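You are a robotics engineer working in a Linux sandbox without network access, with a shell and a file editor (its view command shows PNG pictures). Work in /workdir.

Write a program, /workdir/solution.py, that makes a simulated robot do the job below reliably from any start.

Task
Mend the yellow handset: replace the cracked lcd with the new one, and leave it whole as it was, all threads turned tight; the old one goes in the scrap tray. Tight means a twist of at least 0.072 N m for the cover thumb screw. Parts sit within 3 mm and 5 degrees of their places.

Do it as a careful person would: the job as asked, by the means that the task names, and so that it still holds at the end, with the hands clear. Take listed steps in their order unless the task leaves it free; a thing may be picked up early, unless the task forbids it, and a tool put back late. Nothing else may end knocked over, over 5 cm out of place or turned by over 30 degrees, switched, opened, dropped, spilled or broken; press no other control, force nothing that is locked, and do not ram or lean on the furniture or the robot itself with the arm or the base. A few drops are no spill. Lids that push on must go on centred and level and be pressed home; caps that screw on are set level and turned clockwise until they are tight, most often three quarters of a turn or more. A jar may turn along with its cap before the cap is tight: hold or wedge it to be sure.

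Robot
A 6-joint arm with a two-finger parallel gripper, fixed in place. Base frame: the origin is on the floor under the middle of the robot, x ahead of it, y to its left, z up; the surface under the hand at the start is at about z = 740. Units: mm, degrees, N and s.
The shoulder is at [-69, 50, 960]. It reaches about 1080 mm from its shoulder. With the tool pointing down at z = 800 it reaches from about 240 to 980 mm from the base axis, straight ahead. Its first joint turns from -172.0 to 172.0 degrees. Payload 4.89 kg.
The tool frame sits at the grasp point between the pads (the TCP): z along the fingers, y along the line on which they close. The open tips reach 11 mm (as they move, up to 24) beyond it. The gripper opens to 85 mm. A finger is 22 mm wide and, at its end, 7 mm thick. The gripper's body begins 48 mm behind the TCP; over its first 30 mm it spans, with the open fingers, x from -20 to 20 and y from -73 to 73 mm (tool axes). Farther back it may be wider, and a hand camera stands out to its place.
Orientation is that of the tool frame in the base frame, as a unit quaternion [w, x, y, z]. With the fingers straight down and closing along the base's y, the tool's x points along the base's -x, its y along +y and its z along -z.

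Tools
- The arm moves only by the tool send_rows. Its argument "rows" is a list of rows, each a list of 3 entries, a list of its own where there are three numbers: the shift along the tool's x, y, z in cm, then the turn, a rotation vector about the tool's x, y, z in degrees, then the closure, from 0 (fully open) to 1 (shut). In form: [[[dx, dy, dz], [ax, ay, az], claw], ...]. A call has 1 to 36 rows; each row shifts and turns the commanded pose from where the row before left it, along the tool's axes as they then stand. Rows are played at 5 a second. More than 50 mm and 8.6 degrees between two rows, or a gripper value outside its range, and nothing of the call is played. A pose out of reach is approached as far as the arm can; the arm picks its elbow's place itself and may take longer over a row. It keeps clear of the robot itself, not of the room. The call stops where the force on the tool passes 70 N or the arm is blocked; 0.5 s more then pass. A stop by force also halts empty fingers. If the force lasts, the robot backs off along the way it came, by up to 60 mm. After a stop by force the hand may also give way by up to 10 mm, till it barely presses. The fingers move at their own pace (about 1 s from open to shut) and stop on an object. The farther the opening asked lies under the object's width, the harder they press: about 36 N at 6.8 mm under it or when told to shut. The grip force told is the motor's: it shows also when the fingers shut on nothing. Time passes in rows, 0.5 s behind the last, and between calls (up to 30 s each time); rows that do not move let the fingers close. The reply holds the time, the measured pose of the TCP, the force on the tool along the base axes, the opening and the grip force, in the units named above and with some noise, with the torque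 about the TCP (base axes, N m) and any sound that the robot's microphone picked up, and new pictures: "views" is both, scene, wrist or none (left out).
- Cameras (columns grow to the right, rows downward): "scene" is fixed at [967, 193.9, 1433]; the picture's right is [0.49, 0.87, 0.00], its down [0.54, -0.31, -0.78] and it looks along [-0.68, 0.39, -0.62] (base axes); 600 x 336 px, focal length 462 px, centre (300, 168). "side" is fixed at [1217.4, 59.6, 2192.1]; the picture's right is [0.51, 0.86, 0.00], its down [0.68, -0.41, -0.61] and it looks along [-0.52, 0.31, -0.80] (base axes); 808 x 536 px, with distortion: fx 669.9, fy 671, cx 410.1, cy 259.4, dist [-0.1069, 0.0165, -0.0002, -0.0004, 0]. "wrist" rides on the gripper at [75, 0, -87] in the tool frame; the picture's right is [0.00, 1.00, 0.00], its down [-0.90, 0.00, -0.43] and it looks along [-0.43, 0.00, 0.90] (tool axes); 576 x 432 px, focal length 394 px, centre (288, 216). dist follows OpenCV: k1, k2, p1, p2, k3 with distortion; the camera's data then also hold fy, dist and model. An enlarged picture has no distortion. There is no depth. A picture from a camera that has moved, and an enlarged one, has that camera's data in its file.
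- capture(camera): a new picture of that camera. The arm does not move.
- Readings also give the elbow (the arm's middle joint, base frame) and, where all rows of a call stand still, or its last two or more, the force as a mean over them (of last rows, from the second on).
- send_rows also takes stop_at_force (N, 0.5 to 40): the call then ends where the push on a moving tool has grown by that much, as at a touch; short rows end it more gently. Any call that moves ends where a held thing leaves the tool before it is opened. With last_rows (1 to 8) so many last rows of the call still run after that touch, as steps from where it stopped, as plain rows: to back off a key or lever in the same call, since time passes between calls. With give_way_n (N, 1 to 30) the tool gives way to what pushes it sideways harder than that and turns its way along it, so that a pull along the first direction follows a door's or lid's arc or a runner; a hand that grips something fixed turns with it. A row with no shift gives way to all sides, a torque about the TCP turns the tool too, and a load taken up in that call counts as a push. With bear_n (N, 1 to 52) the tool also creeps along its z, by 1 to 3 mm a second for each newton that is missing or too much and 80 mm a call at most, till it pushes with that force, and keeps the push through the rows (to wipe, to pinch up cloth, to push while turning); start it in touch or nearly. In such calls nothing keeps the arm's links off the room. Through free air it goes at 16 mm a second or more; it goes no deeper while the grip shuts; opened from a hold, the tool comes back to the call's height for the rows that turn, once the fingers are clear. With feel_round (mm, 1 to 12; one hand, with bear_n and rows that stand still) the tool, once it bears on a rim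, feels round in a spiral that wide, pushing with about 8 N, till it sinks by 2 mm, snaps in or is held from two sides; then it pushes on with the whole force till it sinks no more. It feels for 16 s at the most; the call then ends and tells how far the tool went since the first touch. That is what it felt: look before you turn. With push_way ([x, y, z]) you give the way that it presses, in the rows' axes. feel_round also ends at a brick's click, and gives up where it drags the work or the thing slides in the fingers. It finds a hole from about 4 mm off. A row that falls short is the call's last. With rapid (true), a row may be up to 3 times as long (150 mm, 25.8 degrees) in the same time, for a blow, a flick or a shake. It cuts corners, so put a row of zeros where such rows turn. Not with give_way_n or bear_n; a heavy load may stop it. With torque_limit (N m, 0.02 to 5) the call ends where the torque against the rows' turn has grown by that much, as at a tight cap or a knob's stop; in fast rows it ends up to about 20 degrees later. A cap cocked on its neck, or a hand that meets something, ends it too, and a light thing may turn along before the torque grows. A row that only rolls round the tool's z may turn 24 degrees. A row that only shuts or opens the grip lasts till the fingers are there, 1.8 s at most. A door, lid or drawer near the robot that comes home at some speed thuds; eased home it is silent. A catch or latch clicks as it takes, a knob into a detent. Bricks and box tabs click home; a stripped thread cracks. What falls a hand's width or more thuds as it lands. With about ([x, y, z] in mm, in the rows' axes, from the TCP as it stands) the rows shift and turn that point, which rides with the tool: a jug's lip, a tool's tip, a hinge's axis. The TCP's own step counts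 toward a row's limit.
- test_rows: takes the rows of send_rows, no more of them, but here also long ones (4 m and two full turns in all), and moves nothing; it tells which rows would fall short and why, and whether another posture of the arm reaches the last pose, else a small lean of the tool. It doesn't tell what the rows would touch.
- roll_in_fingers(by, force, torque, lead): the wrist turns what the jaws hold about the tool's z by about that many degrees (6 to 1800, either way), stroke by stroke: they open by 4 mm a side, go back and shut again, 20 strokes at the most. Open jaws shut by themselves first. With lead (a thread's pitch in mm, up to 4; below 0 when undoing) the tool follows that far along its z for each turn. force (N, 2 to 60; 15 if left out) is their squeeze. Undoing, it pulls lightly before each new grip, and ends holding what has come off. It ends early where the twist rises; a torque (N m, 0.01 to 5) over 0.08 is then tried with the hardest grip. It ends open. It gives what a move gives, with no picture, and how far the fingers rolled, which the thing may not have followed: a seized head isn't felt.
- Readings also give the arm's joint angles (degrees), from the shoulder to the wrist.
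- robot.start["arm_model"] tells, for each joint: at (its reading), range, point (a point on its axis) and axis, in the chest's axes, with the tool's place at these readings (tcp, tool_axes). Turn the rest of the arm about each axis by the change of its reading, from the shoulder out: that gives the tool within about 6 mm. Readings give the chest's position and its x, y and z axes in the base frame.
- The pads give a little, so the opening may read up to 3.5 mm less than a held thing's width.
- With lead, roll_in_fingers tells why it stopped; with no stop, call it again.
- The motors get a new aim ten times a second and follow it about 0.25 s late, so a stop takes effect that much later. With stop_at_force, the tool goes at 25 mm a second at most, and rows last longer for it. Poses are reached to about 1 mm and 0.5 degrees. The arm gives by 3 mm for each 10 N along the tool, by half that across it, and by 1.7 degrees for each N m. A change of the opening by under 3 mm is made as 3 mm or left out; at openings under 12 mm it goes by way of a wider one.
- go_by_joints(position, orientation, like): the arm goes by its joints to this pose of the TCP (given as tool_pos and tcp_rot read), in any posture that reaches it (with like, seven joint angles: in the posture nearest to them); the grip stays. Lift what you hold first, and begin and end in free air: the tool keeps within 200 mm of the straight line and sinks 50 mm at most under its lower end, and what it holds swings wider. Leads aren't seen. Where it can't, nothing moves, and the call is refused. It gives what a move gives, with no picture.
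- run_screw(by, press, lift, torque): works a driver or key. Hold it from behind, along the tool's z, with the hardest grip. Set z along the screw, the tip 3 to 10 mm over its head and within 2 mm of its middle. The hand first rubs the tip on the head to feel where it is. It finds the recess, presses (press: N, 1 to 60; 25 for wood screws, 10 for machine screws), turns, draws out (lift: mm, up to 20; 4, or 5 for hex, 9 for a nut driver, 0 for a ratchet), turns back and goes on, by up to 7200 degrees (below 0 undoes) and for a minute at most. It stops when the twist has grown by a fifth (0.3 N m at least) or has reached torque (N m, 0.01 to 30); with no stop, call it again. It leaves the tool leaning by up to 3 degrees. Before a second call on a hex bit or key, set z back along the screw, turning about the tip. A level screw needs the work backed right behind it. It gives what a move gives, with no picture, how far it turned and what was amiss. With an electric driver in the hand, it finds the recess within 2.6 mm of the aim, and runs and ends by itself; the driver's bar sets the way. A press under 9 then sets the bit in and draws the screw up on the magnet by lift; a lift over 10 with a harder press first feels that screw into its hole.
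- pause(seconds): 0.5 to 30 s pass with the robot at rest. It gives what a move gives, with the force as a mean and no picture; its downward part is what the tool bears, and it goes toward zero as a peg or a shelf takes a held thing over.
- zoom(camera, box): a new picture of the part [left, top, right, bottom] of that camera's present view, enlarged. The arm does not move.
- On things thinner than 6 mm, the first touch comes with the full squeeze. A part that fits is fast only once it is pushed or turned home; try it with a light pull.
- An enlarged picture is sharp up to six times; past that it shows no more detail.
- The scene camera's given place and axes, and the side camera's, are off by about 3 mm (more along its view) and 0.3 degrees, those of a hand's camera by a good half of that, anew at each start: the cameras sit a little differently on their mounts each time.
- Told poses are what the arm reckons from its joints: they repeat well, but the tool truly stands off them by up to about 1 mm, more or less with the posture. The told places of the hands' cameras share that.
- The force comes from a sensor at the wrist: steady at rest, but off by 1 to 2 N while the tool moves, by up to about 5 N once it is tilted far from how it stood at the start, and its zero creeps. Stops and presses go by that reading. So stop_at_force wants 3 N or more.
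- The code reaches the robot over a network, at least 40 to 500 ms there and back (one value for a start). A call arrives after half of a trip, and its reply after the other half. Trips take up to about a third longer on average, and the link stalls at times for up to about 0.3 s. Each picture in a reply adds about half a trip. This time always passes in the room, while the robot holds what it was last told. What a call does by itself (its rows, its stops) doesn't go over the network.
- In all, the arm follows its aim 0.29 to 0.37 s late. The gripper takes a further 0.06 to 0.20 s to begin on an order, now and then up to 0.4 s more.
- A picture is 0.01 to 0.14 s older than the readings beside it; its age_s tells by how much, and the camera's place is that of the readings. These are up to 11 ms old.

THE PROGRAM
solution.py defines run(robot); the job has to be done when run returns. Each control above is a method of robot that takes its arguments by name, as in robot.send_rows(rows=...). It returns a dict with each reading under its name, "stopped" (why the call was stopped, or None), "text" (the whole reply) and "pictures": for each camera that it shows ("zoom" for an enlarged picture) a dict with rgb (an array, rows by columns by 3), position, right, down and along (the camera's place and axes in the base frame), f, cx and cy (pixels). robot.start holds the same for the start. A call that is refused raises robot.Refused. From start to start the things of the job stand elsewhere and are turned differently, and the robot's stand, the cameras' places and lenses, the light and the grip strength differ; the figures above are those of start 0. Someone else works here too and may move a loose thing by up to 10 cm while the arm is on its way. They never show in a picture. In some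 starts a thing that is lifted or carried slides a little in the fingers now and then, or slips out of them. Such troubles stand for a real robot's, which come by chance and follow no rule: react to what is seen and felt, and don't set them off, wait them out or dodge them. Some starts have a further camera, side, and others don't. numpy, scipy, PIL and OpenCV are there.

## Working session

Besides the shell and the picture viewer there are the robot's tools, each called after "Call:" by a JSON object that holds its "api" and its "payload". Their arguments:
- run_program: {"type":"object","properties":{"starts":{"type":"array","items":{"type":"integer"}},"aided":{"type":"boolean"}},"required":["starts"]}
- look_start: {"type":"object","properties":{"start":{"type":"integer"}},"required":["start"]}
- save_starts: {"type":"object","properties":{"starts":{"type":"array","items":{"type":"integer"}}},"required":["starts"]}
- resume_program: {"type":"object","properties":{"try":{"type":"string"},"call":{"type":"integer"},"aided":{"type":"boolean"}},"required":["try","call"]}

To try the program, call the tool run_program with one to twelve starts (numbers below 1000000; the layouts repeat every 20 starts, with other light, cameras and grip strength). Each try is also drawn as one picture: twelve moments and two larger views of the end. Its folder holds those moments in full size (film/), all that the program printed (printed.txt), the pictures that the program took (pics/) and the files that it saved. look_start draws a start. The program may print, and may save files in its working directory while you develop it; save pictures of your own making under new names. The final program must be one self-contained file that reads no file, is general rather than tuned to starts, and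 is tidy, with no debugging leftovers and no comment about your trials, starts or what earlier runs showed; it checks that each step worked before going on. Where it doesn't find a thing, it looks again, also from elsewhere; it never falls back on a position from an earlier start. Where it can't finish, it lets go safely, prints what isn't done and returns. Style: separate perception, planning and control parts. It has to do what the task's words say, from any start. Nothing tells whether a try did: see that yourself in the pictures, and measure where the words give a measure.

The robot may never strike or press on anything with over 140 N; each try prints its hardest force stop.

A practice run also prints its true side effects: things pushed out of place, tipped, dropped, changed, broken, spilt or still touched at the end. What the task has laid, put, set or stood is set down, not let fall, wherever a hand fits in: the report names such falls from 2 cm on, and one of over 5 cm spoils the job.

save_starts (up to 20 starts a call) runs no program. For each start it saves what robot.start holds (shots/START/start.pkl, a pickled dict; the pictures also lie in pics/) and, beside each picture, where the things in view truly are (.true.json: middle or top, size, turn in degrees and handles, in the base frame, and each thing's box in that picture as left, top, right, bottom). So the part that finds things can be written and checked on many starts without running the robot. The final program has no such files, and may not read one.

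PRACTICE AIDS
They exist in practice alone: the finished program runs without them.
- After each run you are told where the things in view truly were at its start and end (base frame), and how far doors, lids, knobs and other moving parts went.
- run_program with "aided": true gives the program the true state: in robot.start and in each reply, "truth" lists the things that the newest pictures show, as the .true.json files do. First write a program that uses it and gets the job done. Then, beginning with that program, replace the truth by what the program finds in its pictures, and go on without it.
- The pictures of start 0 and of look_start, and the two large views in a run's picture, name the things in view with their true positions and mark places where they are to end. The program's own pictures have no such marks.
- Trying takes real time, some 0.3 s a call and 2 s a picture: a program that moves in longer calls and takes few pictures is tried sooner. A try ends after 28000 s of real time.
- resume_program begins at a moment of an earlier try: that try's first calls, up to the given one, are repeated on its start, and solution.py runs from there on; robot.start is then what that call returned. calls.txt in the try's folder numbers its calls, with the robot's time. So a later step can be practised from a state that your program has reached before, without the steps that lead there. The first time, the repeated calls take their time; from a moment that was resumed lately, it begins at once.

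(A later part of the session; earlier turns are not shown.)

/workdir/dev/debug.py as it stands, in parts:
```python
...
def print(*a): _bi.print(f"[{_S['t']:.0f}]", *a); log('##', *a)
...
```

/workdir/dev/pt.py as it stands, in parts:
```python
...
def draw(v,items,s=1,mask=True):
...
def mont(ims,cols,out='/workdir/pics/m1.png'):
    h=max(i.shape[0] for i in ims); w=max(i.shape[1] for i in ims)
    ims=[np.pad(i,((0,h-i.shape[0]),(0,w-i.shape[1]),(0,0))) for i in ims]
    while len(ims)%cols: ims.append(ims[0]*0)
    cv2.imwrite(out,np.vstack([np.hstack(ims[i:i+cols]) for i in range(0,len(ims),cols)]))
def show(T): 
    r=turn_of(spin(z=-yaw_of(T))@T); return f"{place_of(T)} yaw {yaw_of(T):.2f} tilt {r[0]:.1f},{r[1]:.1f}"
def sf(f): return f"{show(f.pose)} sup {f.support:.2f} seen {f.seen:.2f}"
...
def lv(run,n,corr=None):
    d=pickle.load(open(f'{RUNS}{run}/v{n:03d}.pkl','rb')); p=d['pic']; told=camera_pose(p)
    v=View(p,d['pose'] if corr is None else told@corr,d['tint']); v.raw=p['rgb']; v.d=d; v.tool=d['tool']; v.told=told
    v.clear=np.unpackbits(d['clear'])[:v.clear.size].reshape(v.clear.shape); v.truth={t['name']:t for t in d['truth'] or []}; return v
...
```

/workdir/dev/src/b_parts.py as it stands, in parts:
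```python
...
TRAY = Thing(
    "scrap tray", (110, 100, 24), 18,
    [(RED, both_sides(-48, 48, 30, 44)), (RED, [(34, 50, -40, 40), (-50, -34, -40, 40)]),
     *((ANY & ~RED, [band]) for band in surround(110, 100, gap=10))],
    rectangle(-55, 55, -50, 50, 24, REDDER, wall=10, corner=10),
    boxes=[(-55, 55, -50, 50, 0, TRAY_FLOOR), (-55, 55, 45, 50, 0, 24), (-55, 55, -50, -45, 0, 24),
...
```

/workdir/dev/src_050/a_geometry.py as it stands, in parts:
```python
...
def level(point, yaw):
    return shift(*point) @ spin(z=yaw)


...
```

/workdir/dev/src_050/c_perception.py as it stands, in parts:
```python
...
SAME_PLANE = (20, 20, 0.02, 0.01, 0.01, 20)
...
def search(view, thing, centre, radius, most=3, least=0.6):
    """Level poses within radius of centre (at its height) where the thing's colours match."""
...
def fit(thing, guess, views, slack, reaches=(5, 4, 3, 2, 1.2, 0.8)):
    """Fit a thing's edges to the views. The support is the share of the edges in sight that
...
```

Call:
{"api": "run_program", "payload": {"starts": [112,113,114,115,116,117,118,119,106,107,104,102], "aided": true}}

```text
start 112: the program ran to its end; ended at 1009 s after 483 calls; force stops 0; side effects: none; picture: runs/050_start112/film.png
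truly, at the start (base frame, mm): new lcd middle [460.0, 430.0, 742.0], turned -37.0 degrees; handset chassis middle [440.0, 555.0, 768.0], turned 0.0 degrees; handset back cover middle [440.0, 555.0, 778.0], turned 0.0 degrees; handset front cover middle [440.0, 555.0, 770.0], turned 0.0 degrees; cover thumb screw middle [384.0, 555.0, 784.0], turned 0.0 degrees; cover thumb screw middle [493.0, 555.0, 784.0], turned 0.0 degrees; scrap top [640.0, 670.0, 744.0], turned 0.0 degrees; parts rest middle [240.0, 645.0, 746.0], turned 0.0 degrees; screw stand middle [440.0, 670.0, 746.0], turned 0.0 degrees
truly, at the end (base frame, mm): new lcd middle [462.0, 555.0, 764.0], turned 0.0 degrees; handset chassis middle [440.0, 555.0, 768.0], turned 0.0 degrees; handset back cover middle [440.0, 555.0, 778.0], turned 1.0 degrees; handset front cover middle [440.0, 555.0, 770.0], turned 0.0 degrees; cover thumb screw middle [384.0, 555.0, 784.0], turned 47.0 degrees; cover thumb screw middle [493.0, 555.0, 784.0], turned 89.0 degrees; cracked lcd middle [639.0, 671.0, 746.0], turned 0.0 degrees; scrap top [640.0, 670.0, 744.0], turned 0.0 degrees; screw stand middle [440.0, 670.0, 746.0], turned 0.0 degrees; parts rest middle [630.0, 540.0, 746.0], turned 0.0 degrees; scrap tray middle [640.0, 670.0, 752.0], turned 0.0 degrees; parts rest middle [240.0, 645.0, 746.0], turned 0.0 degrees; leaflet middle [445.0, 913.0, 873.0], turned -1.0 degrees
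[483] While fitting the new LCD: the new LCD is no longer where it was.
[817] While putting in a thumb screw: the screw does not get tight.
[1005] The handset is mended.

start 113: the program ran to its end; ended at 973 s after 462 calls; force stops 0; side effects: none; picture: runs/050_start113/film.png
truly, at the start (base frame, mm): new lcd middle [456.0, 446.0, 748.0], turned 59.0 degrees; handset chassis middle [440.0, 505.0, 768.0], turned 0.0 degrees; handset back cover middle [440.0, 505.0, 778.0], turned 0.0 degrees; handset front cover middle [440.0, 505.0, 770.0], turned 0.0 degrees; cover thumb screw middle [384.0, 505.0, 784.0], turned 0.0 degrees; cover thumb screw middle [493.0, 505.0, 784.0], turned 0.0 degrees; scrap top [640.0, 620.0, 744.0], turned 0.0 degrees
truly, at the end (base frame, mm): new lcd middle [462.0, 505.0, 764.0], turned 0.0 degrees; handset chassis middle [440.0, 505.0, 768.0], turned 0.0 degrees; handset back cover middle [440.0, 505.0, 778.0], turned 0.0 degrees; handset front cover middle [440.0, 505.0, 770.0], turned 0.0 degrees; cover thumb screw middle [384.0, 505.0, 784.0], turned 76.0 degrees; cover thumb screw middle [493.0, 505.0, 784.0], turned 70.0 degrees; cracked lcd middle [640.0, 619.0, 746.0], turned 0.0 degrees; scrap top [640.0, 620.0, 744.0], turned 0.0 degrees; screw stand middle [440.0, 620.0, 746.0], turned 0.0 degrees; parts rest middle [630.0, 490.0, 746.0], turned 0.0 degrees; scrap tray middle [640.0, 620.0, 752.0], turned 0.0 degrees; leaflet middle [519.0, 805.0, 873.0], turned 4.0 degrees; parts rest middle [240.0, 595.0, 746.0], turned 0.0 degrees
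[552] While fitting the main board: the main board is no longer where it was.
[968] The handset is mended.

start 114: the program ran to its end; ended at 1094 s after 429 calls; force stops 0; side effects: none; picture: runs/050_start114/film.png
truly, at the start (base frame, mm): new lcd middle [557.0, 522.0, 742.0], turned 18.0 degrees; handset chassis middle [440.0, 605.0, 768.0], turned 0.0 degrees; handset back cover middle [440.0, 605.0, 778.0], turned 0.0 degrees; handset front cover middle [440.0, 605.0, 770.0], turned 0.0 degrees; cover thumb screw middle [384.0, 605.0, 784.0], turned 0.0 degrees; cover thumb screw middle [493.0, 605.0, 784.0], turned 0.0 degrees; scrap top [640.0, 720.0, 744.0], turned 0.0 degrees
truly, at the end (base frame, mm): new lcd middle [462.0, 605.0, 764.0], turned 0.0 degrees; handset chassis middle [440.0, 605.0, 768.0], turned 0.0 degrees; handset back cover middle [440.0, 605.0, 778.0], turned 0.0 degrees; handset front cover middle [440.0, 605.0, 770.0], turned 0.0 degrees; cover thumb screw middle [384.0, 605.0, 784.0], turned 44.0 degrees; cover thumb screw middle [493.0, 605.0, 784.0], turned 71.0 degrees; cracked lcd middle [640.0, 709.0, 746.0], turned 90.0 degrees; scrap top [640.0, 720.0, 744.0], turned 0.0 degrees; screw stand middle [441.0, 720.0, 746.0], turned 0.0 degrees; parts rest middle [630.0, 590.0, 746.0], turned 0.0 degrees; scrap tray middle [640.0, 720.0, 752.0], turned 0.0 degrees; parts rest middle [240.0, 695.0, 746.0], turned 0.0 degrees; leaflet middle [434.0, 956.0, 873.0], turned 0.0 degrees
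[1088] The handset is mended.

start 115: the program ran to its end; ended at 539 s after 240 calls; force stops 0; side effects: none; picture: runs/050_start115/film.png
truly, at the start (base frame, mm): new lcd middle [465.0, 679.0, 742.0], turned 80.0 degrees; handset chassis middle [555.0, 610.0, 768.0], turned -90.0 degrees; handset back cover middle [555.0, 610.0, 778.0], turned -90.0 degrees; handset front cover middle [555.0, 610.0, 770.0], turned -90.0 degrees; cover thumb screw middle [555.0, 666.0, 784.0], turned -90.0 degrees; cover thumb screw middle [555.0, 557.0, 784.0], turned -90.0 degrees; scrap top [670.0, 410.0, 744.0], turned -90.0 degrees; parts rest middle [540.0, 420.0, 746.0], turned -90.0 degrees; open phone body middle [532.0, 125.0, 755.0], turned -90.0 degrees
truly, at the end (base frame, mm): new lcd middle [465.0, 679.0, 742.0], turned 80.0 degrees; handset main board middle [439.0, 446.0, 742.0], turned -90.0 degrees; handset chassis middle [331.0, 446.0, 747.0], turned -90.0 degrees; handset battery middle [331.0, 448.0, 755.0], turned -90.0 degrees; handset back cover middle [375.0, 610.0, 745.0], turned -90.0 degrees; handset front cover middle [555.0, 610.0, 770.0], turned -90.0 degrees; loudspeaker middle [331.0, 488.0, 756.0], turned -90.0 degrees; cover thumb screw middle [670.0, 627.0, 753.0], turned 27.0 degrees; cover thumb screw middle [671.0, 593.0, 753.0], turned -24.0 degrees; cracked lcd middle [555.0, 588.0, 764.0], turned -90.0 degrees; scrap top [670.0, 410.0, 744.0], turned -90.0 degrees
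[532] Not done, from scrapping the old LCD on: the scrap tray is not to be found.

start 116: the program ran to its end; ended at 1076 s after 499 calls; force stops 0; side effects: none; picture: runs/050_start116/film.png
truly, at the start (base frame, mm): new lcd middle [645.0, 479.0, 749.0], turned 6.0 degrees; handset chassis middle [390.0, 555.0, 768.0], turned 0.0 degrees; handset back cover middle [390.0, 555.0, 778.0], turned 0.0 degrees; handset front cover middle [390.0, 555.0, 770.0], turned 0.0 degrees; cover thumb screw middle [334.0, 555.0, 784.0], turned 0.0 degrees; cover thumb screw middle [443.0, 555.0, 784.0], turned 0.0 degrees; scrap top [590.0, 670.0, 744.0], turned 0.0 degrees; parts rest middle [190.0, 645.0, 746.0], turned 0.0 degrees
truly, at the end (base frame, mm): new lcd middle [413.0, 555.0, 764.0], turned 0.0 degrees; handset chassis middle [390.0, 555.0, 768.0], turned 0.0 degrees; handset back cover middle [390.0, 555.0, 778.0], turned 0.0 degrees; handset front cover middle [390.0, 555.0, 770.0], turned 0.0 degrees; cover thumb screw middle [334.0, 555.0, 784.0], turned 33.0 degrees; cover thumb screw middle [443.0, 555.0, 784.0], turned 24.0 degrees; cracked lcd middle [591.0, 670.0, 746.0], turned 0.0 degrees; scrap top [590.0, 670.0, 744.0], turned 0.0 degrees; screw stand middle [390.0, 670.0, 746.0], turned 0.0 degrees; parts rest middle [604.0, 523.0, 746.0], turned -1.0 degrees; scrap tray middle [590.0, 670.0, 752.0], turned 0.0 degrees; leaflet middle [480.0, 869.0, 873.0], turned 4.0 degrees; parts rest middle [190.0, 645.0, 746.0], turned 0.0 degrees
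[345] While taking off the back cover: it slipped out of the fingers.
[657] While fitting the chassis: it slipped out of the fingers.
[741] While fitting the back cover: it slipped out of the fingers.
[1071] The handset is mended.

start 117: the program ran to its end; ended at 1082 s after 452 calls; force stops 0; side effects: none; picture: runs/050_start117/film.png
truly, at the start (base frame, mm): new lcd middle [427.0, 673.0, 752.0], turned 41.0 degrees; handset chassis middle [390.0, 555.0, 768.0], turned 0.0 degrees; handset back cover middle [390.0, 555.0, 778.0], turned 0.0 degrees; handset front cover middle [390.0, 555.0, 770.0], turned 0.0 degrees; cover thumb screw middle [334.0, 555.0, 784.0], turned 0.0 degrees; cover thumb screw middle [443.0, 555.0, 784.0], turned 0.0 degrees; scrap top [590.0, 670.0, 744.0], turned 0.0 degrees; parts rest middle [190.0, 645.0, 746.0], turned 0.0 degrees
truly, at the end (base frame, mm): new lcd middle [412.0, 555.0, 764.0], turned 0.0 degrees; handset chassis middle [390.0, 555.0, 768.0], turned 0.0 degrees; handset back cover middle [390.0, 555.0, 778.0], turned 0.0 degrees; handset front cover middle [390.0, 555.0, 770.0], turned 0.0 degrees; cover thumb screw middle [334.0, 555.0, 784.0], turned 46.0 degrees; cover thumb screw middle [443.0, 555.0, 784.0], turned 47.0 degrees; cracked lcd middle [590.0, 669.0, 746.0], turned 0.0 degrees; scrap top [590.0, 670.0, 744.0], turned 0.0 degrees; parts rest middle [580.0, 540.0, 746.0], turned 0.0 degrees; screw stand middle [420.0, 695.0, 746.0], turned 37.0 degrees; scrap tray middle [590.0, 670.0, 752.0], turned 0.0 degrees; leaflet middle [491.0, 863.0, 873.0], turned -1.0 degrees; parts rest middle [190.0, 645.0, 746.0], turned 0.0 degrees
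[1077] The handset is mended.

start 118: the program ran to its end; ended at 1130 s after 461 calls; force stops 0; side effects: none; picture: runs/050_start118/film.png
truly, at the start (base frame, mm): new lcd middle [655.0, 468.0, 742.0], turned 147.0 degrees; handset chassis middle [390.0, 505.0, 768.0], turned 0.0 degrees; handset back cover middle [390.0, 505.0, 778.0], turned 0.0 degrees; handset front cover middle [390.0, 505.0, 770.0], turned 0.0 degrees; cover thumb screw middle [334.0, 505.0, 784.0], turned 0.0 degrees; cover thumb screw middle [443.0, 505.0, 784.0], turned 0.0 degrees; scrap top [590.0, 620.0, 744.0], turned 0.0 degrees
truly, at the end (base frame, mm): handset chassis middle [390.0, 505.0, 768.0], turned 0.0 degrees; handset back cover middle [390.0, 505.0, 778.0], turned 0.0 degrees; handset front cover middle [390.0, 505.0, 770.0], turned 0.0 degrees; cover thumb screw middle [334.0, 505.0, 784.0], turned 66.0 degrees; cover thumb screw middle [443.0, 505.0, 784.0], turned 44.0 degrees; cracked lcd middle [589.0, 620.0, 746.0], turned 0.0 degrees; scrap top [590.0, 620.0, 744.0], turned 0.0 degrees; screw stand middle [391.0, 620.0, 746.0], turned 0.0 degrees; parts rest middle [580.0, 490.0, 746.0], turned 0.0 degrees; scrap tray middle [590.0, 620.0, 752.0], turned 0.0 degrees; parts rest middle [190.0, 595.0, 746.0], turned 0.0 degrees; leaflet middle [483.0, 831.0, 873.0], turned 5.0 degrees
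[1124] The handset is mended.

start 119: the program ran to its end; ended at 1059 s after 459 calls; force stops 0; side effects: none; picture: runs/050_start119/film.png
truly, at the start (base frame, mm): new lcd middle [719.0, 419.0, 742.0], turned 25.0 degrees; handset chassis middle [440.0, 505.0, 768.0], turned 0.0 degrees; handset back cover middle [440.0, 505.0, 778.0], turned 0.0 degrees; handset front cover middle [440.0, 505.0, 770.0], turned 0.0 degrees; cover thumb screw middle [384.0, 505.0, 784.0], turned 0.0 degrees; cover thumb screw middle [493.0, 505.0, 784.0], turned 0.0 degrees; scrap top [640.0, 620.0, 744.0], turned 0.0 degrees; parts rest middle [240.0, 595.0, 746.0], turned 0.0 degrees
truly, at the end (base frame, mm): new lcd middle [462.0, 505.0, 764.0], turned 0.0 degrees; handset chassis middle [440.0, 505.0, 768.0], turned 0.0 degrees; handset back cover middle [440.0, 505.0, 778.0], turned 1.0 degrees; handset front cover middle [440.0, 505.0, 770.0], turned 0.0 degrees; cover thumb screw middle [384.0, 505.0, 784.0], turned 28.0 degrees; cover thumb screw middle [493.0, 505.0, 784.0], turned 36.0 degrees; cracked lcd middle [639.0, 621.0, 746.0], turned 1.0 degrees; scrap top [640.0, 620.0, 744.0], turned 0.0 degrees; screw stand middle [440.0, 620.0, 746.0], turned 0.0 degrees; parts rest middle [630.0, 490.0, 746.0], turned 0.0 degrees; scrap tray middle [640.0, 620.0, 752.0], turned 0.0 degrees; parts rest middle [240.0, 595.0, 746.0], turned 0.0 degrees; leaflet middle [428.0, 861.0, 873.0], turned 1.0 degrees
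[1055] The handset is mended.

start 106: the program ran to its end; ended at 1110 s after 456 calls; force stops 0; side effects: none; picture: runs/050_start106/film.png
truly, at the start (base frame, mm): new lcd middle [690.0, 469.0, 752.0], turned 7.0 degrees; handset chassis middle [490.0, 555.0, 768.0], turned 0.0 degrees; handset back cover middle [490.0, 555.0, 778.0], turned 0.0 degrees; handset front cover middle [490.0, 555.0, 770.0], turned 0.0 degrees; cover thumb screw middle [434.0, 555.0, 784.0], turned 0.0 degrees; cover thumb screw middle [543.0, 555.0, 784.0], turned 0.0 degrees; scrap top [690.0, 670.0, 744.0], turned 0.0 degrees; parts rest middle [290.0, 645.0, 746.0], turned 0.0 degrees; screw stand middle [490.0, 670.0, 746.0], turned 0.0 degrees; parts rest middle [714.0, 510.0, 746.0], turned -5.0 degrees
truly, at the end (base frame, mm): new lcd middle [512.0, 555.0, 764.0], turned 0.0 degrees; handset chassis middle [490.0, 554.0, 768.0], turned 0.0 degrees; handset back cover middle [490.0, 554.0, 778.0], turned 0.0 degrees; handset front cover middle [490.0, 555.0, 770.0], turned 0.0 degrees; cover thumb screw middle [434.0, 555.0, 784.0], turned 25.0 degrees; cover thumb screw middle [543.0, 555.0, 784.0], turned 62.0 degrees; cracked lcd middle [690.0, 659.0, 746.0], turned 89.0 degrees; scrap top [690.0, 670.0, 744.0], turned 0.0 degrees; screw stand middle [490.0, 670.0, 746.0], turned 0.0 degrees; parts rest middle [714.0, 511.0, 746.0], turned -5.0 degrees; scrap tray middle [690.0, 670.0, 752.0], turned 0.0 degrees; parts rest middle [290.0, 645.0, 746.0], turned 0.0 degrees; leaflet middle [577.0, 887.0, 873.0], turned 3.0 degrees
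[575] While fitting the new LCD: it slipped out of the fingers.
[1105] The handset is mended.

start 107: the program ran to its end; ended at 954 s after 440 calls; force stops 0; side effects: none; picture: runs/050_start107/film.png
truly, at the start (base frame, mm): new lcd middle [403.0, 494.0, 742.0], turned 77.0 degrees; handset chassis middle [240.0, 605.0, 768.0], turned 0.0 degrees; handset back cover middle [240.0, 605.0, 778.0], turned 0.0 degrees; handset front cover middle [240.0, 605.0, 770.0], turned 0.0 degrees; cover thumb screw middle [184.0, 605.0, 784.0], turned 0.0 degrees; cover thumb screw middle [293.0, 605.0, 784.0], turned 0.0 degrees; scrap top [440.0, 720.0, 744.0], turned 0.0 degrees; screw stand middle [240.0, 720.0, 746.0], turned 0.0 degrees; parts rest middle [430.0, 590.0, 746.0], turned 0.0 degrees; parts rest middle [40.0, 695.0, 746.0], turned 0.0 degrees; scrap tray middle [440.0, 720.0, 752.0], turned 0.0 degrees
truly, at the end (base frame, mm): new lcd middle [262.0, 605.0, 764.0], turned 0.0 degrees; handset chassis middle [240.0, 605.0, 768.0], turned 0.0 degrees; handset back cover middle [239.0, 605.0, 778.0], turned 0.0 degrees; handset front cover middle [240.0, 605.0, 770.0], turned 0.0 degrees; cover thumb screw middle [184.0, 605.0, 784.0], turned 66.0 degrees; cover thumb screw middle [293.0, 605.0, 784.0], turned 97.0 degrees; cracked lcd middle [439.0, 721.0, 746.0], turned 0.0 degrees; scrap top [440.0, 720.0, 744.0], turned 0.0 degrees; screw stand middle [240.0, 720.0, 746.0], turned 0.0 degrees; parts rest middle [430.0, 590.0, 746.0], turned 0.0 degrees; scrap tray middle [440.0, 720.0, 752.0], turned 0.0 degrees; parts rest middle [40.0, 695.0, 746.0], turned 0.0 degrees; leaflet middle [240.0, 964.0, 873.0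], turned 0.0 degrees
[949] The handset is mended.

start 104: the program ran to its end; ended at 1024 s after 452 calls; force stops 0; side effects: none; picture: runs/050_start104/film.png
truly, at the start (base frame, mm): new lcd middle [419.0, 397.0, 742.0], turned -50.0 degrees; handset chassis middle [340.0, 505.0, 768.0], turned 0.0 degrees; handset back cover middle [340.0, 505.0, 778.0], turned 0.0 degrees; handset front cover middle [340.0, 505.0, 770.0], turned 0.0 degrees; cover thumb screw middle [284.0, 505.0, 784.0], turned 0.0 degrees; cover thumb screw middle [393.0, 505.0, 784.0], turned 0.0 degrees; scrap top [540.0, 620.0, 744.0], turned 0.0 degrees; screw stand middle [340.0, 620.0, 746.0], turned 0.0 degrees; parts rest middle [140.0, 595.0, 746.0], turned 0.0 degrees; parts rest middle [530.0, 490.0, 746.0], turned 0.0 degrees; scrap tray middle [540.0, 620.0, 752.0], turned 0.0 degrees; leaflet middle [356.0, 862.0, 873.0], turned -1.0 degrees
truly, at the end (base frame, mm): new lcd middle [363.0, 505.0, 764.0], turned 0.0 degrees; handset chassis middle [340.0, 505.0, 768.0], turned 0.0 degrees; handset back cover middle [340.0, 505.0, 778.0], turned 0.0 degrees; handset front cover middle [340.0, 505.0, 770.0], turned 0.0 degrees; cover thumb screw middle [284.0, 505.0, 784.0], turned 55.0 degrees; cover thumb screw middle [393.0, 505.0, 784.0], turned 39.0 degrees; cracked lcd middle [539.0, 620.0, 746.0], turned 0.0 degrees; scrap top [540.0, 620.0, 744.0], turned 0.0 degrees; screw stand middle [340.0, 620.0, 746.0], turned 0.0 degrees; parts rest middle [530.0, 490.0, 746.0], turned 0.0 degrees; scrap tray middle [540.0, 620.0, 752.0], turned 0.0 degrees; parts rest middle [140.0, 595.0, 746.0], turned 0.0 degrees; leaflet middle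 [356.0, 862.0, 873.0], turned -1.0 degrees
[472] While scrapping the old LCD: it slipped out of the fingers.
[1020] The handset is mended.

start 102: the program ran to its end; ended at 1027 s after 458 calls; force stops 0; side effects: none; picture: runs/050_start102/film.png
truly, at the start (base frame, mm): new lcd middle [582.0, 467.0, 754.0], turned 37.0 degrees; handset chassis middle [440.0, 555.0, 768.0], turned 0.0 degrees; handset back cover middle [440.0, 555.0, 778.0], turned 0.0 degrees; handset front cover middle [440.0, 555.0, 770.0], turned 0.0 degrees; cover thumb screw middle [384.0, 555.0, 784.0], turned 0.0 degrees; cover thumb screw middle [493.0, 555.0, 784.0], turned 0.0 degrees; scrap top [640.0, 670.0, 744.0], turned 0.0 degrees; parts rest middle [561.0, 439.0, 746.0], turned 0.0 degrees
truly, at the end (base frame, mm): new lcd middle [462.0, 555.0, 764.0], turned 0.0 degrees; handset chassis middle [440.0, 555.0, 768.0], turned 0.0 degrees; handset back cover middle [439.0, 555.0, 778.0], turned 0.0 degrees; handset front cover middle [440.0, 555.0, 770.0], turned 0.0 degrees; cover thumb screw middle [384.0, 555.0, 784.0], turned 78.0 degrees; cover thumb screw middle [493.0, 555.0, 784.0], turned 52.0 degrees; cracked lcd middle [639.0, 670.0, 746.0], turned 0.0 degrees; scrap top [640.0, 670.0, 744.0], turned 0.0 degrees; screw stand middle [440.0, 670.0, 746.0], turned 0.0 degrees; parts rest middle [561.0, 439.0, 746.0], turned 0.0 degrees; scrap tray middle [640.0, 670.0, 752.0], turned 0.0 degrees; parts rest middle [240.0, 645.0, 746.0], turned 0.0 degrees; leaflet middle [568.0, 877.0, 873.0], turned -5.0 degrees
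[351] While taking off the back cover: it slipped out of the fingers.
[1023] The handset is mended.
```

```bash
cd /workdir; awk '/> scrap_old_lcd/{f=1} f' runs/050_start115/log.txt | cut -c1-170 | grep -v 'p=' | head -60; sed -n '/^def search/,/^def match_edges/p' dev/src/c_perception.py | head -70
```

```text
[ 443.1 c192] > scrap_old_lcd
[ 443.1 c192] > locate scrap tray
[ 443.1 c192] > survey ['scrap tray']
[ 447.1 c194]   view v036 wrist
[ 451.4 c196]   view v037 wrist
[ 451.4 c196]       fit scrap tray ['v037'] [664.96 408.9  739.42] y89.88 t-0.0,0.0 sup 0.48 seen 0.36
[ 455.0 c198]   view v038 wrist
[ 459.7 c200]   view v039 wrist
[ 459.7 c200]       fit scrap tray ['v039'] [671.09 404.67 739.42] y0.03 t0.0,0.0 sup 0.52 seen 0.50
[ 464.1 c202]   view v040 wrist
[ 468.2 c204]   view v041 wrist
[ 473.1 c206]   view v042 wrist
[ 473.1 c206] > survey ['scrap tray']
[ 476.5 c208]   view v043 wrist
[ 480.7 c210]   view v044 wrist
[ 480.7 c210]       fit scrap tray ['v044'] [664.96 409.27 739.42] y89.84 t-0.0,0.0 sup 0.50 seen 0.37
[ 484.3 c212]   view v045 wrist
[ 488.7 c214]   view v046 wrist
[ 488.7 c214]       fit scrap tray ['v046'] [671.1  404.79 739.42] y0.12 t0.0,0.0 sup 0.52 seen 0.50
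[ 492.9 c216]   view v047 wrist
[ 497.2 c218]   view v048 wrist
[ 502.0 c220]   view v049 wrist
[ 502.0 c220] > survey ['scrap tray']
[ 505.6 c222]   view v050 wrist
[ 509.8 c224]   view v051 wrist
[ 509.8 c224]       fit scrap tray ['v051'] [664.97 408.92 739.42] y89.77 t-0.0,0.0 sup 0.49 seen 0.35
[ 513.6 c226]   view v052 wrist
[ 518.3 c228]   view v053 wrist
[ 518.3 c228]       fit scrap tray ['v053'] [671.09 404.78 739.42] y0.08 t0.0,0.0 sup 0.52 seen 0.50
[ 522.6 c230]   view v054 wrist
[ 526.7 c232]   view v055 wrist
[ 531.6 c234]   view v056 wrist
[ 531.6 c234] ## Not done, from scrapping the old LCD on: the scrap tray is not to be found.
[ 531.6 c234] > withdraw
[ 531.6 c234] === STATE c234 step 7
[ 531.6 c234] > make_safe
[ 531.6 c234] > let_go
def search(view, thing, centre, radius, most=3, least=0.6):
    """Level poses within radius of centre (at its height) where the thing's colours match."""
    step = 2.0
    inner = int(radius / step)
    outer = inner + int((np.hypot(*thing.size[:2]) / 2 + 32) / step)
    ticks = np.arange(-outer, outer + 1) * step
    grid = lattice(ticks, ticks, [thing.face]).reshape(len(ticks), len(ticks), 3)
    from_above = view.sample(view.colours, grid + centre)
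    window = np.arange(-inner, inner + 1) * step
    within = np.hypot(window[:, None], window) <= radius
    found = []
    for yaw in range(0, 360, 6):
        frame = level(centre, yaw)
        turning = cv2.getRotationMatrix2D((outer, outer), -yaw, 1.0)
        colours = cv2.warpAffine(from_above, turning, from_above.shape, flags=cv2.INTER_NEAREST)
        score = 0.0
        for classes, rectangles in thing.patches:
            sums = cv2.integral((colours & classes > 0).astype(np.uint8))
            hits = area = 0
            for bounds in rectangles:
                x0, x1, y0, y1 = np.round(np.array(bounds) / step).astype(int) + (0, 1, 0, 1)
                at = [[sums[outer - inner + x:outer + inner + x + 1, outer - inner + y:outer + inner + y + 1]
                       for y in (y0, y1)] for x in (x0, x1)]
                hits = hits + at[1][1] - at[1][0] - at[0][1] + at[0][0]
                area += (x1 - x0) * (y1 - y0)
            score = score + np.log(hits.astype(np.float32) / area + 0.01)
        score = np.exp(score / len(thing.patches)) * within
        for _ in range(most):
            i, j = np.unravel_index(score.argmax(), score.shape)
            found.append((score[i, j], frame @ shift(window[i], window[j])))
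            score[max(0, i - 15):i + 15, max(0, j - 15):j + 15] = 0
    best, apart = [], 0.7 * thing.size[0]
    for score, pose in sorted(found, key=lambda entry: -entry[0]):
        if score >= least and all(np.linalg.norm(place_of(pose) - place_of(p)) > apart for p in best):
            best.append(pose)
    return best[:most]


def match_edges(view, edges, pose, reach):
```

View /workdir/runs/050_start115/film.png

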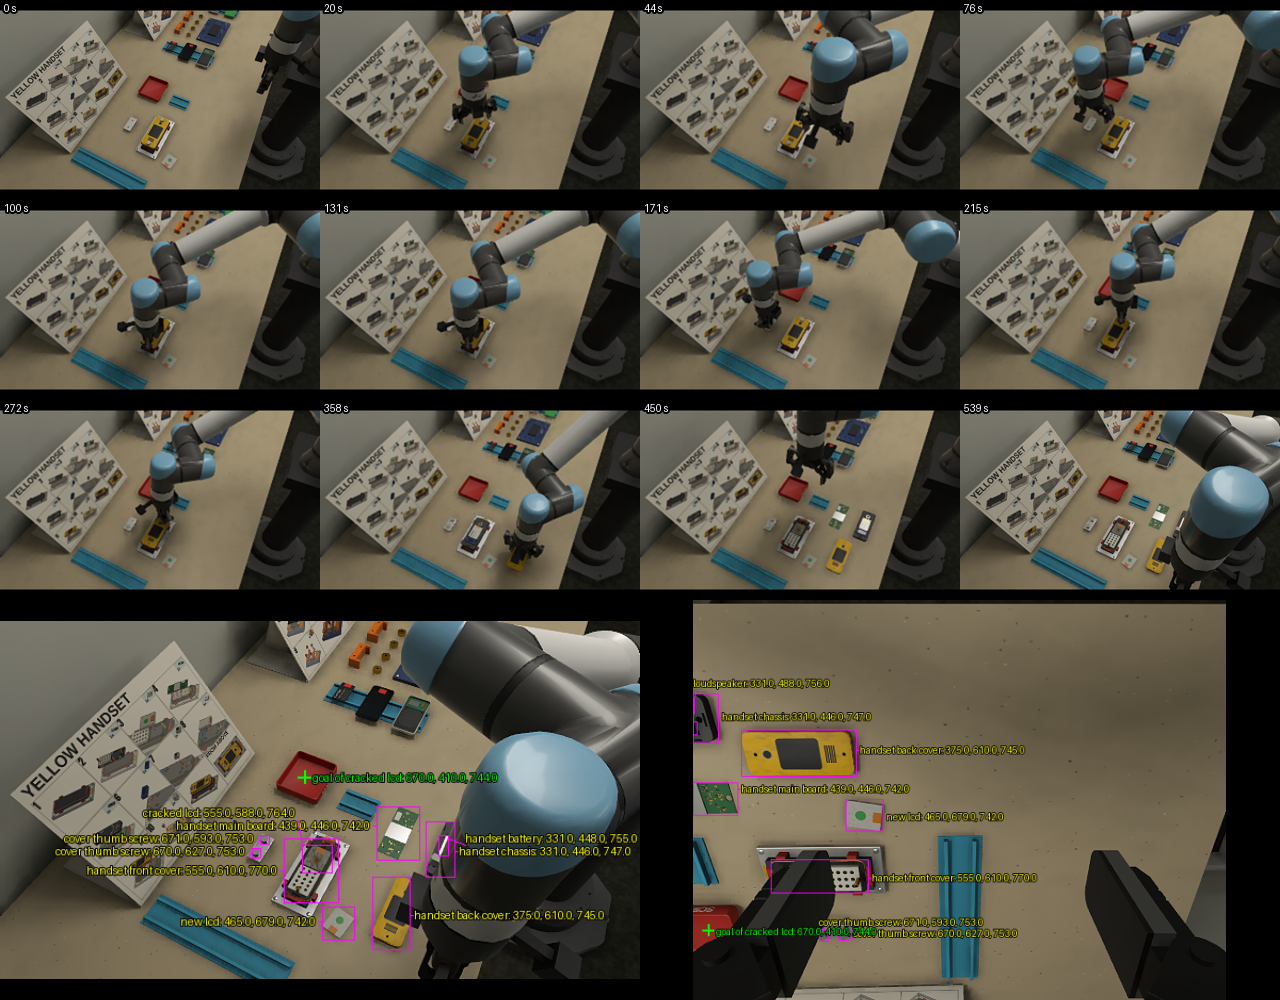

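```bash
cd /workdir; sed -n '/^def match_edges/,/^def fit_held/p' dev/src/c_perception.py; python - <<'E'
exec(open('/workdir/dev/pt.py').read())
ims=[]
for n in (37,39):
    v=lv('050_start115',n)
    for T in search(v,TRAY,(670,410,739.4),200): print(show(T), sf(fit(TRAY,T,[v],SAME_PLANE)))
    T=level((670,410,739.4),-90); print('true',sf(fit(TRAY,T,[v],SAME_PLANE)))
    ims.append(draw(v,[(TRAY,T)],2)); 
mont(ims,2)
E
```

```text
def match_edges(view, edges, pose, reach):
    """Seek the edges within reach of where the pose puts them.

    Returns the model points that were found, their pixels, the directions across them (scaled
    to give mm), and the number of points that the view could have shown.
    """
    points = apply(pose, edges.points)
    normals = edges.normals @ pose[:3, :3].T
    rays = view.pose[:3, 3] - points
    height = rays @ pose[:3, 2]
    wall_seen = edges.walls * (rays * normals).sum(1) / np.maximum(height, 1.0)
    offsets = np.linspace(-reach - 1, reach + 1, 61)
    lines = points[:, None] + offsets[:, None] * normals[:, None]
    usable = (view.sample(view.clear, lines).min(1) > 0) & (height > 0) & (wall_seen < 0.35)

    profiles = (view.sample(view.rgb, lines, cv2.INTER_LINEAR) * edges.mixes[:, None]).sum(-1)
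    pixels = view.project(points)
    along = view.project(points + np.cross(pose[:3, 2], normals)) - pixels
    across = np.c_[along[:, 1], -along[:, 0]] / (np.linalg.norm(along, axis=1, keepdims=True) + 1e-9)
    scale = ((view.project(points + normals) - pixels) * across).sum(1)
    usable &= np.abs(scale) > 0.2
    if not usable.any():
        return points[:0], pixels[:0], pixels[:0], 0

    spacing = offsets[1] - offsets[0]
    span = int(np.clip(round(1.0 / np.median(np.abs(scale[usable])) / spacing), 1, 12))
    drops = profiles[:, :-2 * span] - profiles[:, 2 * span:]
    drops = cv2.blur(drops, (span | 1, 1))
    middle = offsets[span:-span]
    peaks = np.zeros(drops.shape, bool)
    peaks[:, 1:-1] = (drops[:, 1:-1] >= drops[:, :-2]) & (drops[:, 1:-1] > drops[:, 2:])
    merit = np.sqrt(drops.clip(0)) * peaks * np.exp(-0.5 * (middle / reach) ** 2)
    rows, best = np.arange(len(points)), merit.argmax(1).clip(1, len(middle) - 2)
    before, peak, after = (drops[rows, best + i] for i in (-1, 0, 1))
    offset = middle[best] + 0.5 * spacing * (before - after) / np.minimum(before - 2 * peak + after, -1e-6)
    found = usable & (merit.max(1) > 0) & (peak > 4.0)
    targets = view.project(points[found] + offset[found, None] * normals[found])
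    return edges.points[found], targets, across[found] / scale[found, None], int(usable.sum())


def least_misses(misses, state, sigma, noise):
    """Robust Gauss-Newton steps on misses(state), with a prior of width sigma about zero."""
    for _ in range(4):
        miss = misses(state)
        slopes = np.array([misses(state + 0.01 * unit) - miss for unit in np.eye(len(state))]).T / 0.01
        weights = (noise * (1 + (miss / noise) ** 2)) ** -2
        normal = slopes.T @ (slopes * weights[:, None]) + np.diag(sigma ** -2)
        state = state - np.linalg.solve(normal, slopes.T @ (weights * miss) + state / sigma ** 2)
    return state


def edge_misses(views, matches, pose, correction=np.eye(4)):
    return np.concatenate([
        ((view.project(apply(pose, points), view.pose @ correction) - targets) * across).sum(1)
        for view, (points, targets, across, _) in zip(views, matches)])


def fit(thing, guess, views, slack, reaches=(5, 4, 3, 2, 1.2, 0.8)):
    """Fit a thing's edges to the views. The support is the share of the edges in sight that
    were found where they belong; seen is the share of all its edges that were in sight."""
    state = np.zeros(6)
    for reach in reaches:
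        matches = [match_edges(view, thing.edges, guess @ nudge(state), reach) for view in views]
        state = least_misses(lambda step: edge_misses(views, matches, guess @ nudge(step)),
                             state, np.array(slack, float), 0.4 * reach)
    pose = guess @ nudge(state)
    in_sight = sum(match[3] for match in matches)
    pixel = np.concatenate([np.linalg.norm(match[2], axis=1) for match in matches])
    agreeing = (np.abs(edge_misses(views, matches, pose)) < np.maximum(0.5, 0.8 * pixel)).sum()
    return Fit(pose, agreeing / max(in_sight, 1), in_sight / len(views) / len(thing.edges.points))


def calibrate(thing, guess, poses, views):
    """From a level thing's poses as each view saw it, find its true pose and the correction
    of the hand camera's told place that makes the views agree. The guess gives its height."""
    matches = [match_edges(view, thing.edges, pose, 0.8) for view, pose in zip(views, poses)]
    sigma = np.array([20, 20, 0.05, 0.03, 0.03, 20, 2, 2, 3, 0.2, 0.2, 0.2])
    state = np.zeros(12)
    for noise in (10, 3, 1, 0.3):
        state = least_misses(
            lambda step: edge_misses(views, matches, guess @ nudge(step[:6]), nudge(step[6:])),
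            state, sigma, noise)
    return guess @ nudge(state[:6]), nudge(state[6:])


def merit(found):
    return found.support * min(1.0, found.seen / 0.35)


def has_sticker(pose, views):
    """Whether an LCD bears the green sticker that only the new one has."""
    spot = apply(pose, lattice(np.linspace(-8, -1, 4), np.linspace(-3.5, 3.5, 4), [NEW_LCD.face]))
    return max(np.mean(view.sample(view.colours, spot[None]) == GREEN) for view in views) > 0.3


def best_fit(thing, guesses, views, slack):
    """The best of the fits from several guesses, or None if none of them is convincing."""
    turns = (0, 180) if thing is COVER else (0, 90) if thing.name == LCD_GLASS.name else (0,)
    fits = [fit(thing, guess @ spin(z=turn), views, slack) for guess in guesses for turn in turns]
    if thing in LCDS:
        fits = [found for found in fits if has_sticker(found.pose, views) == (thing is NEW_LCD)]
    found = max(fits, key=merit, default=None)
    return found if found is not None and merit(found) > 0.6 else None


def offset(thing, pose, other):
    """How far the thing's corners lie apart in two poses, at most: sideways and in height."""
    apart = apply(pose, thing.corners) - apply(other, thing.corners)
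    return np.hypot(apart[:, 0], apart[:, 1]).max(), np.abs(apart[:, 2]).max()


def fit_held(thing, held, view):
[666.  414.  739.4] yaw 90.00 tilt 0.0,0.0 [670.72 408.9  739.4 ] yaw 90.02 tilt -0.0,0.0 sup 1.00 seen 0.34
true [670.72 408.89 739.4 ] yaw -89.98 tilt 0.0,-0.0 sup 1.00 seen 0.34
[671.78 407.8  739.4 ] yaw 84.00 tilt 0.0,0.0 [670.79 409.65 739.4 ] yaw 90.09 tilt -0.0,0.0 sup 1.00 seen 0.50
true [670.79 409.66 739.4 ] yaw -89.91 tilt 0.0,-0.0 sup 1.00 seen 0.50
```

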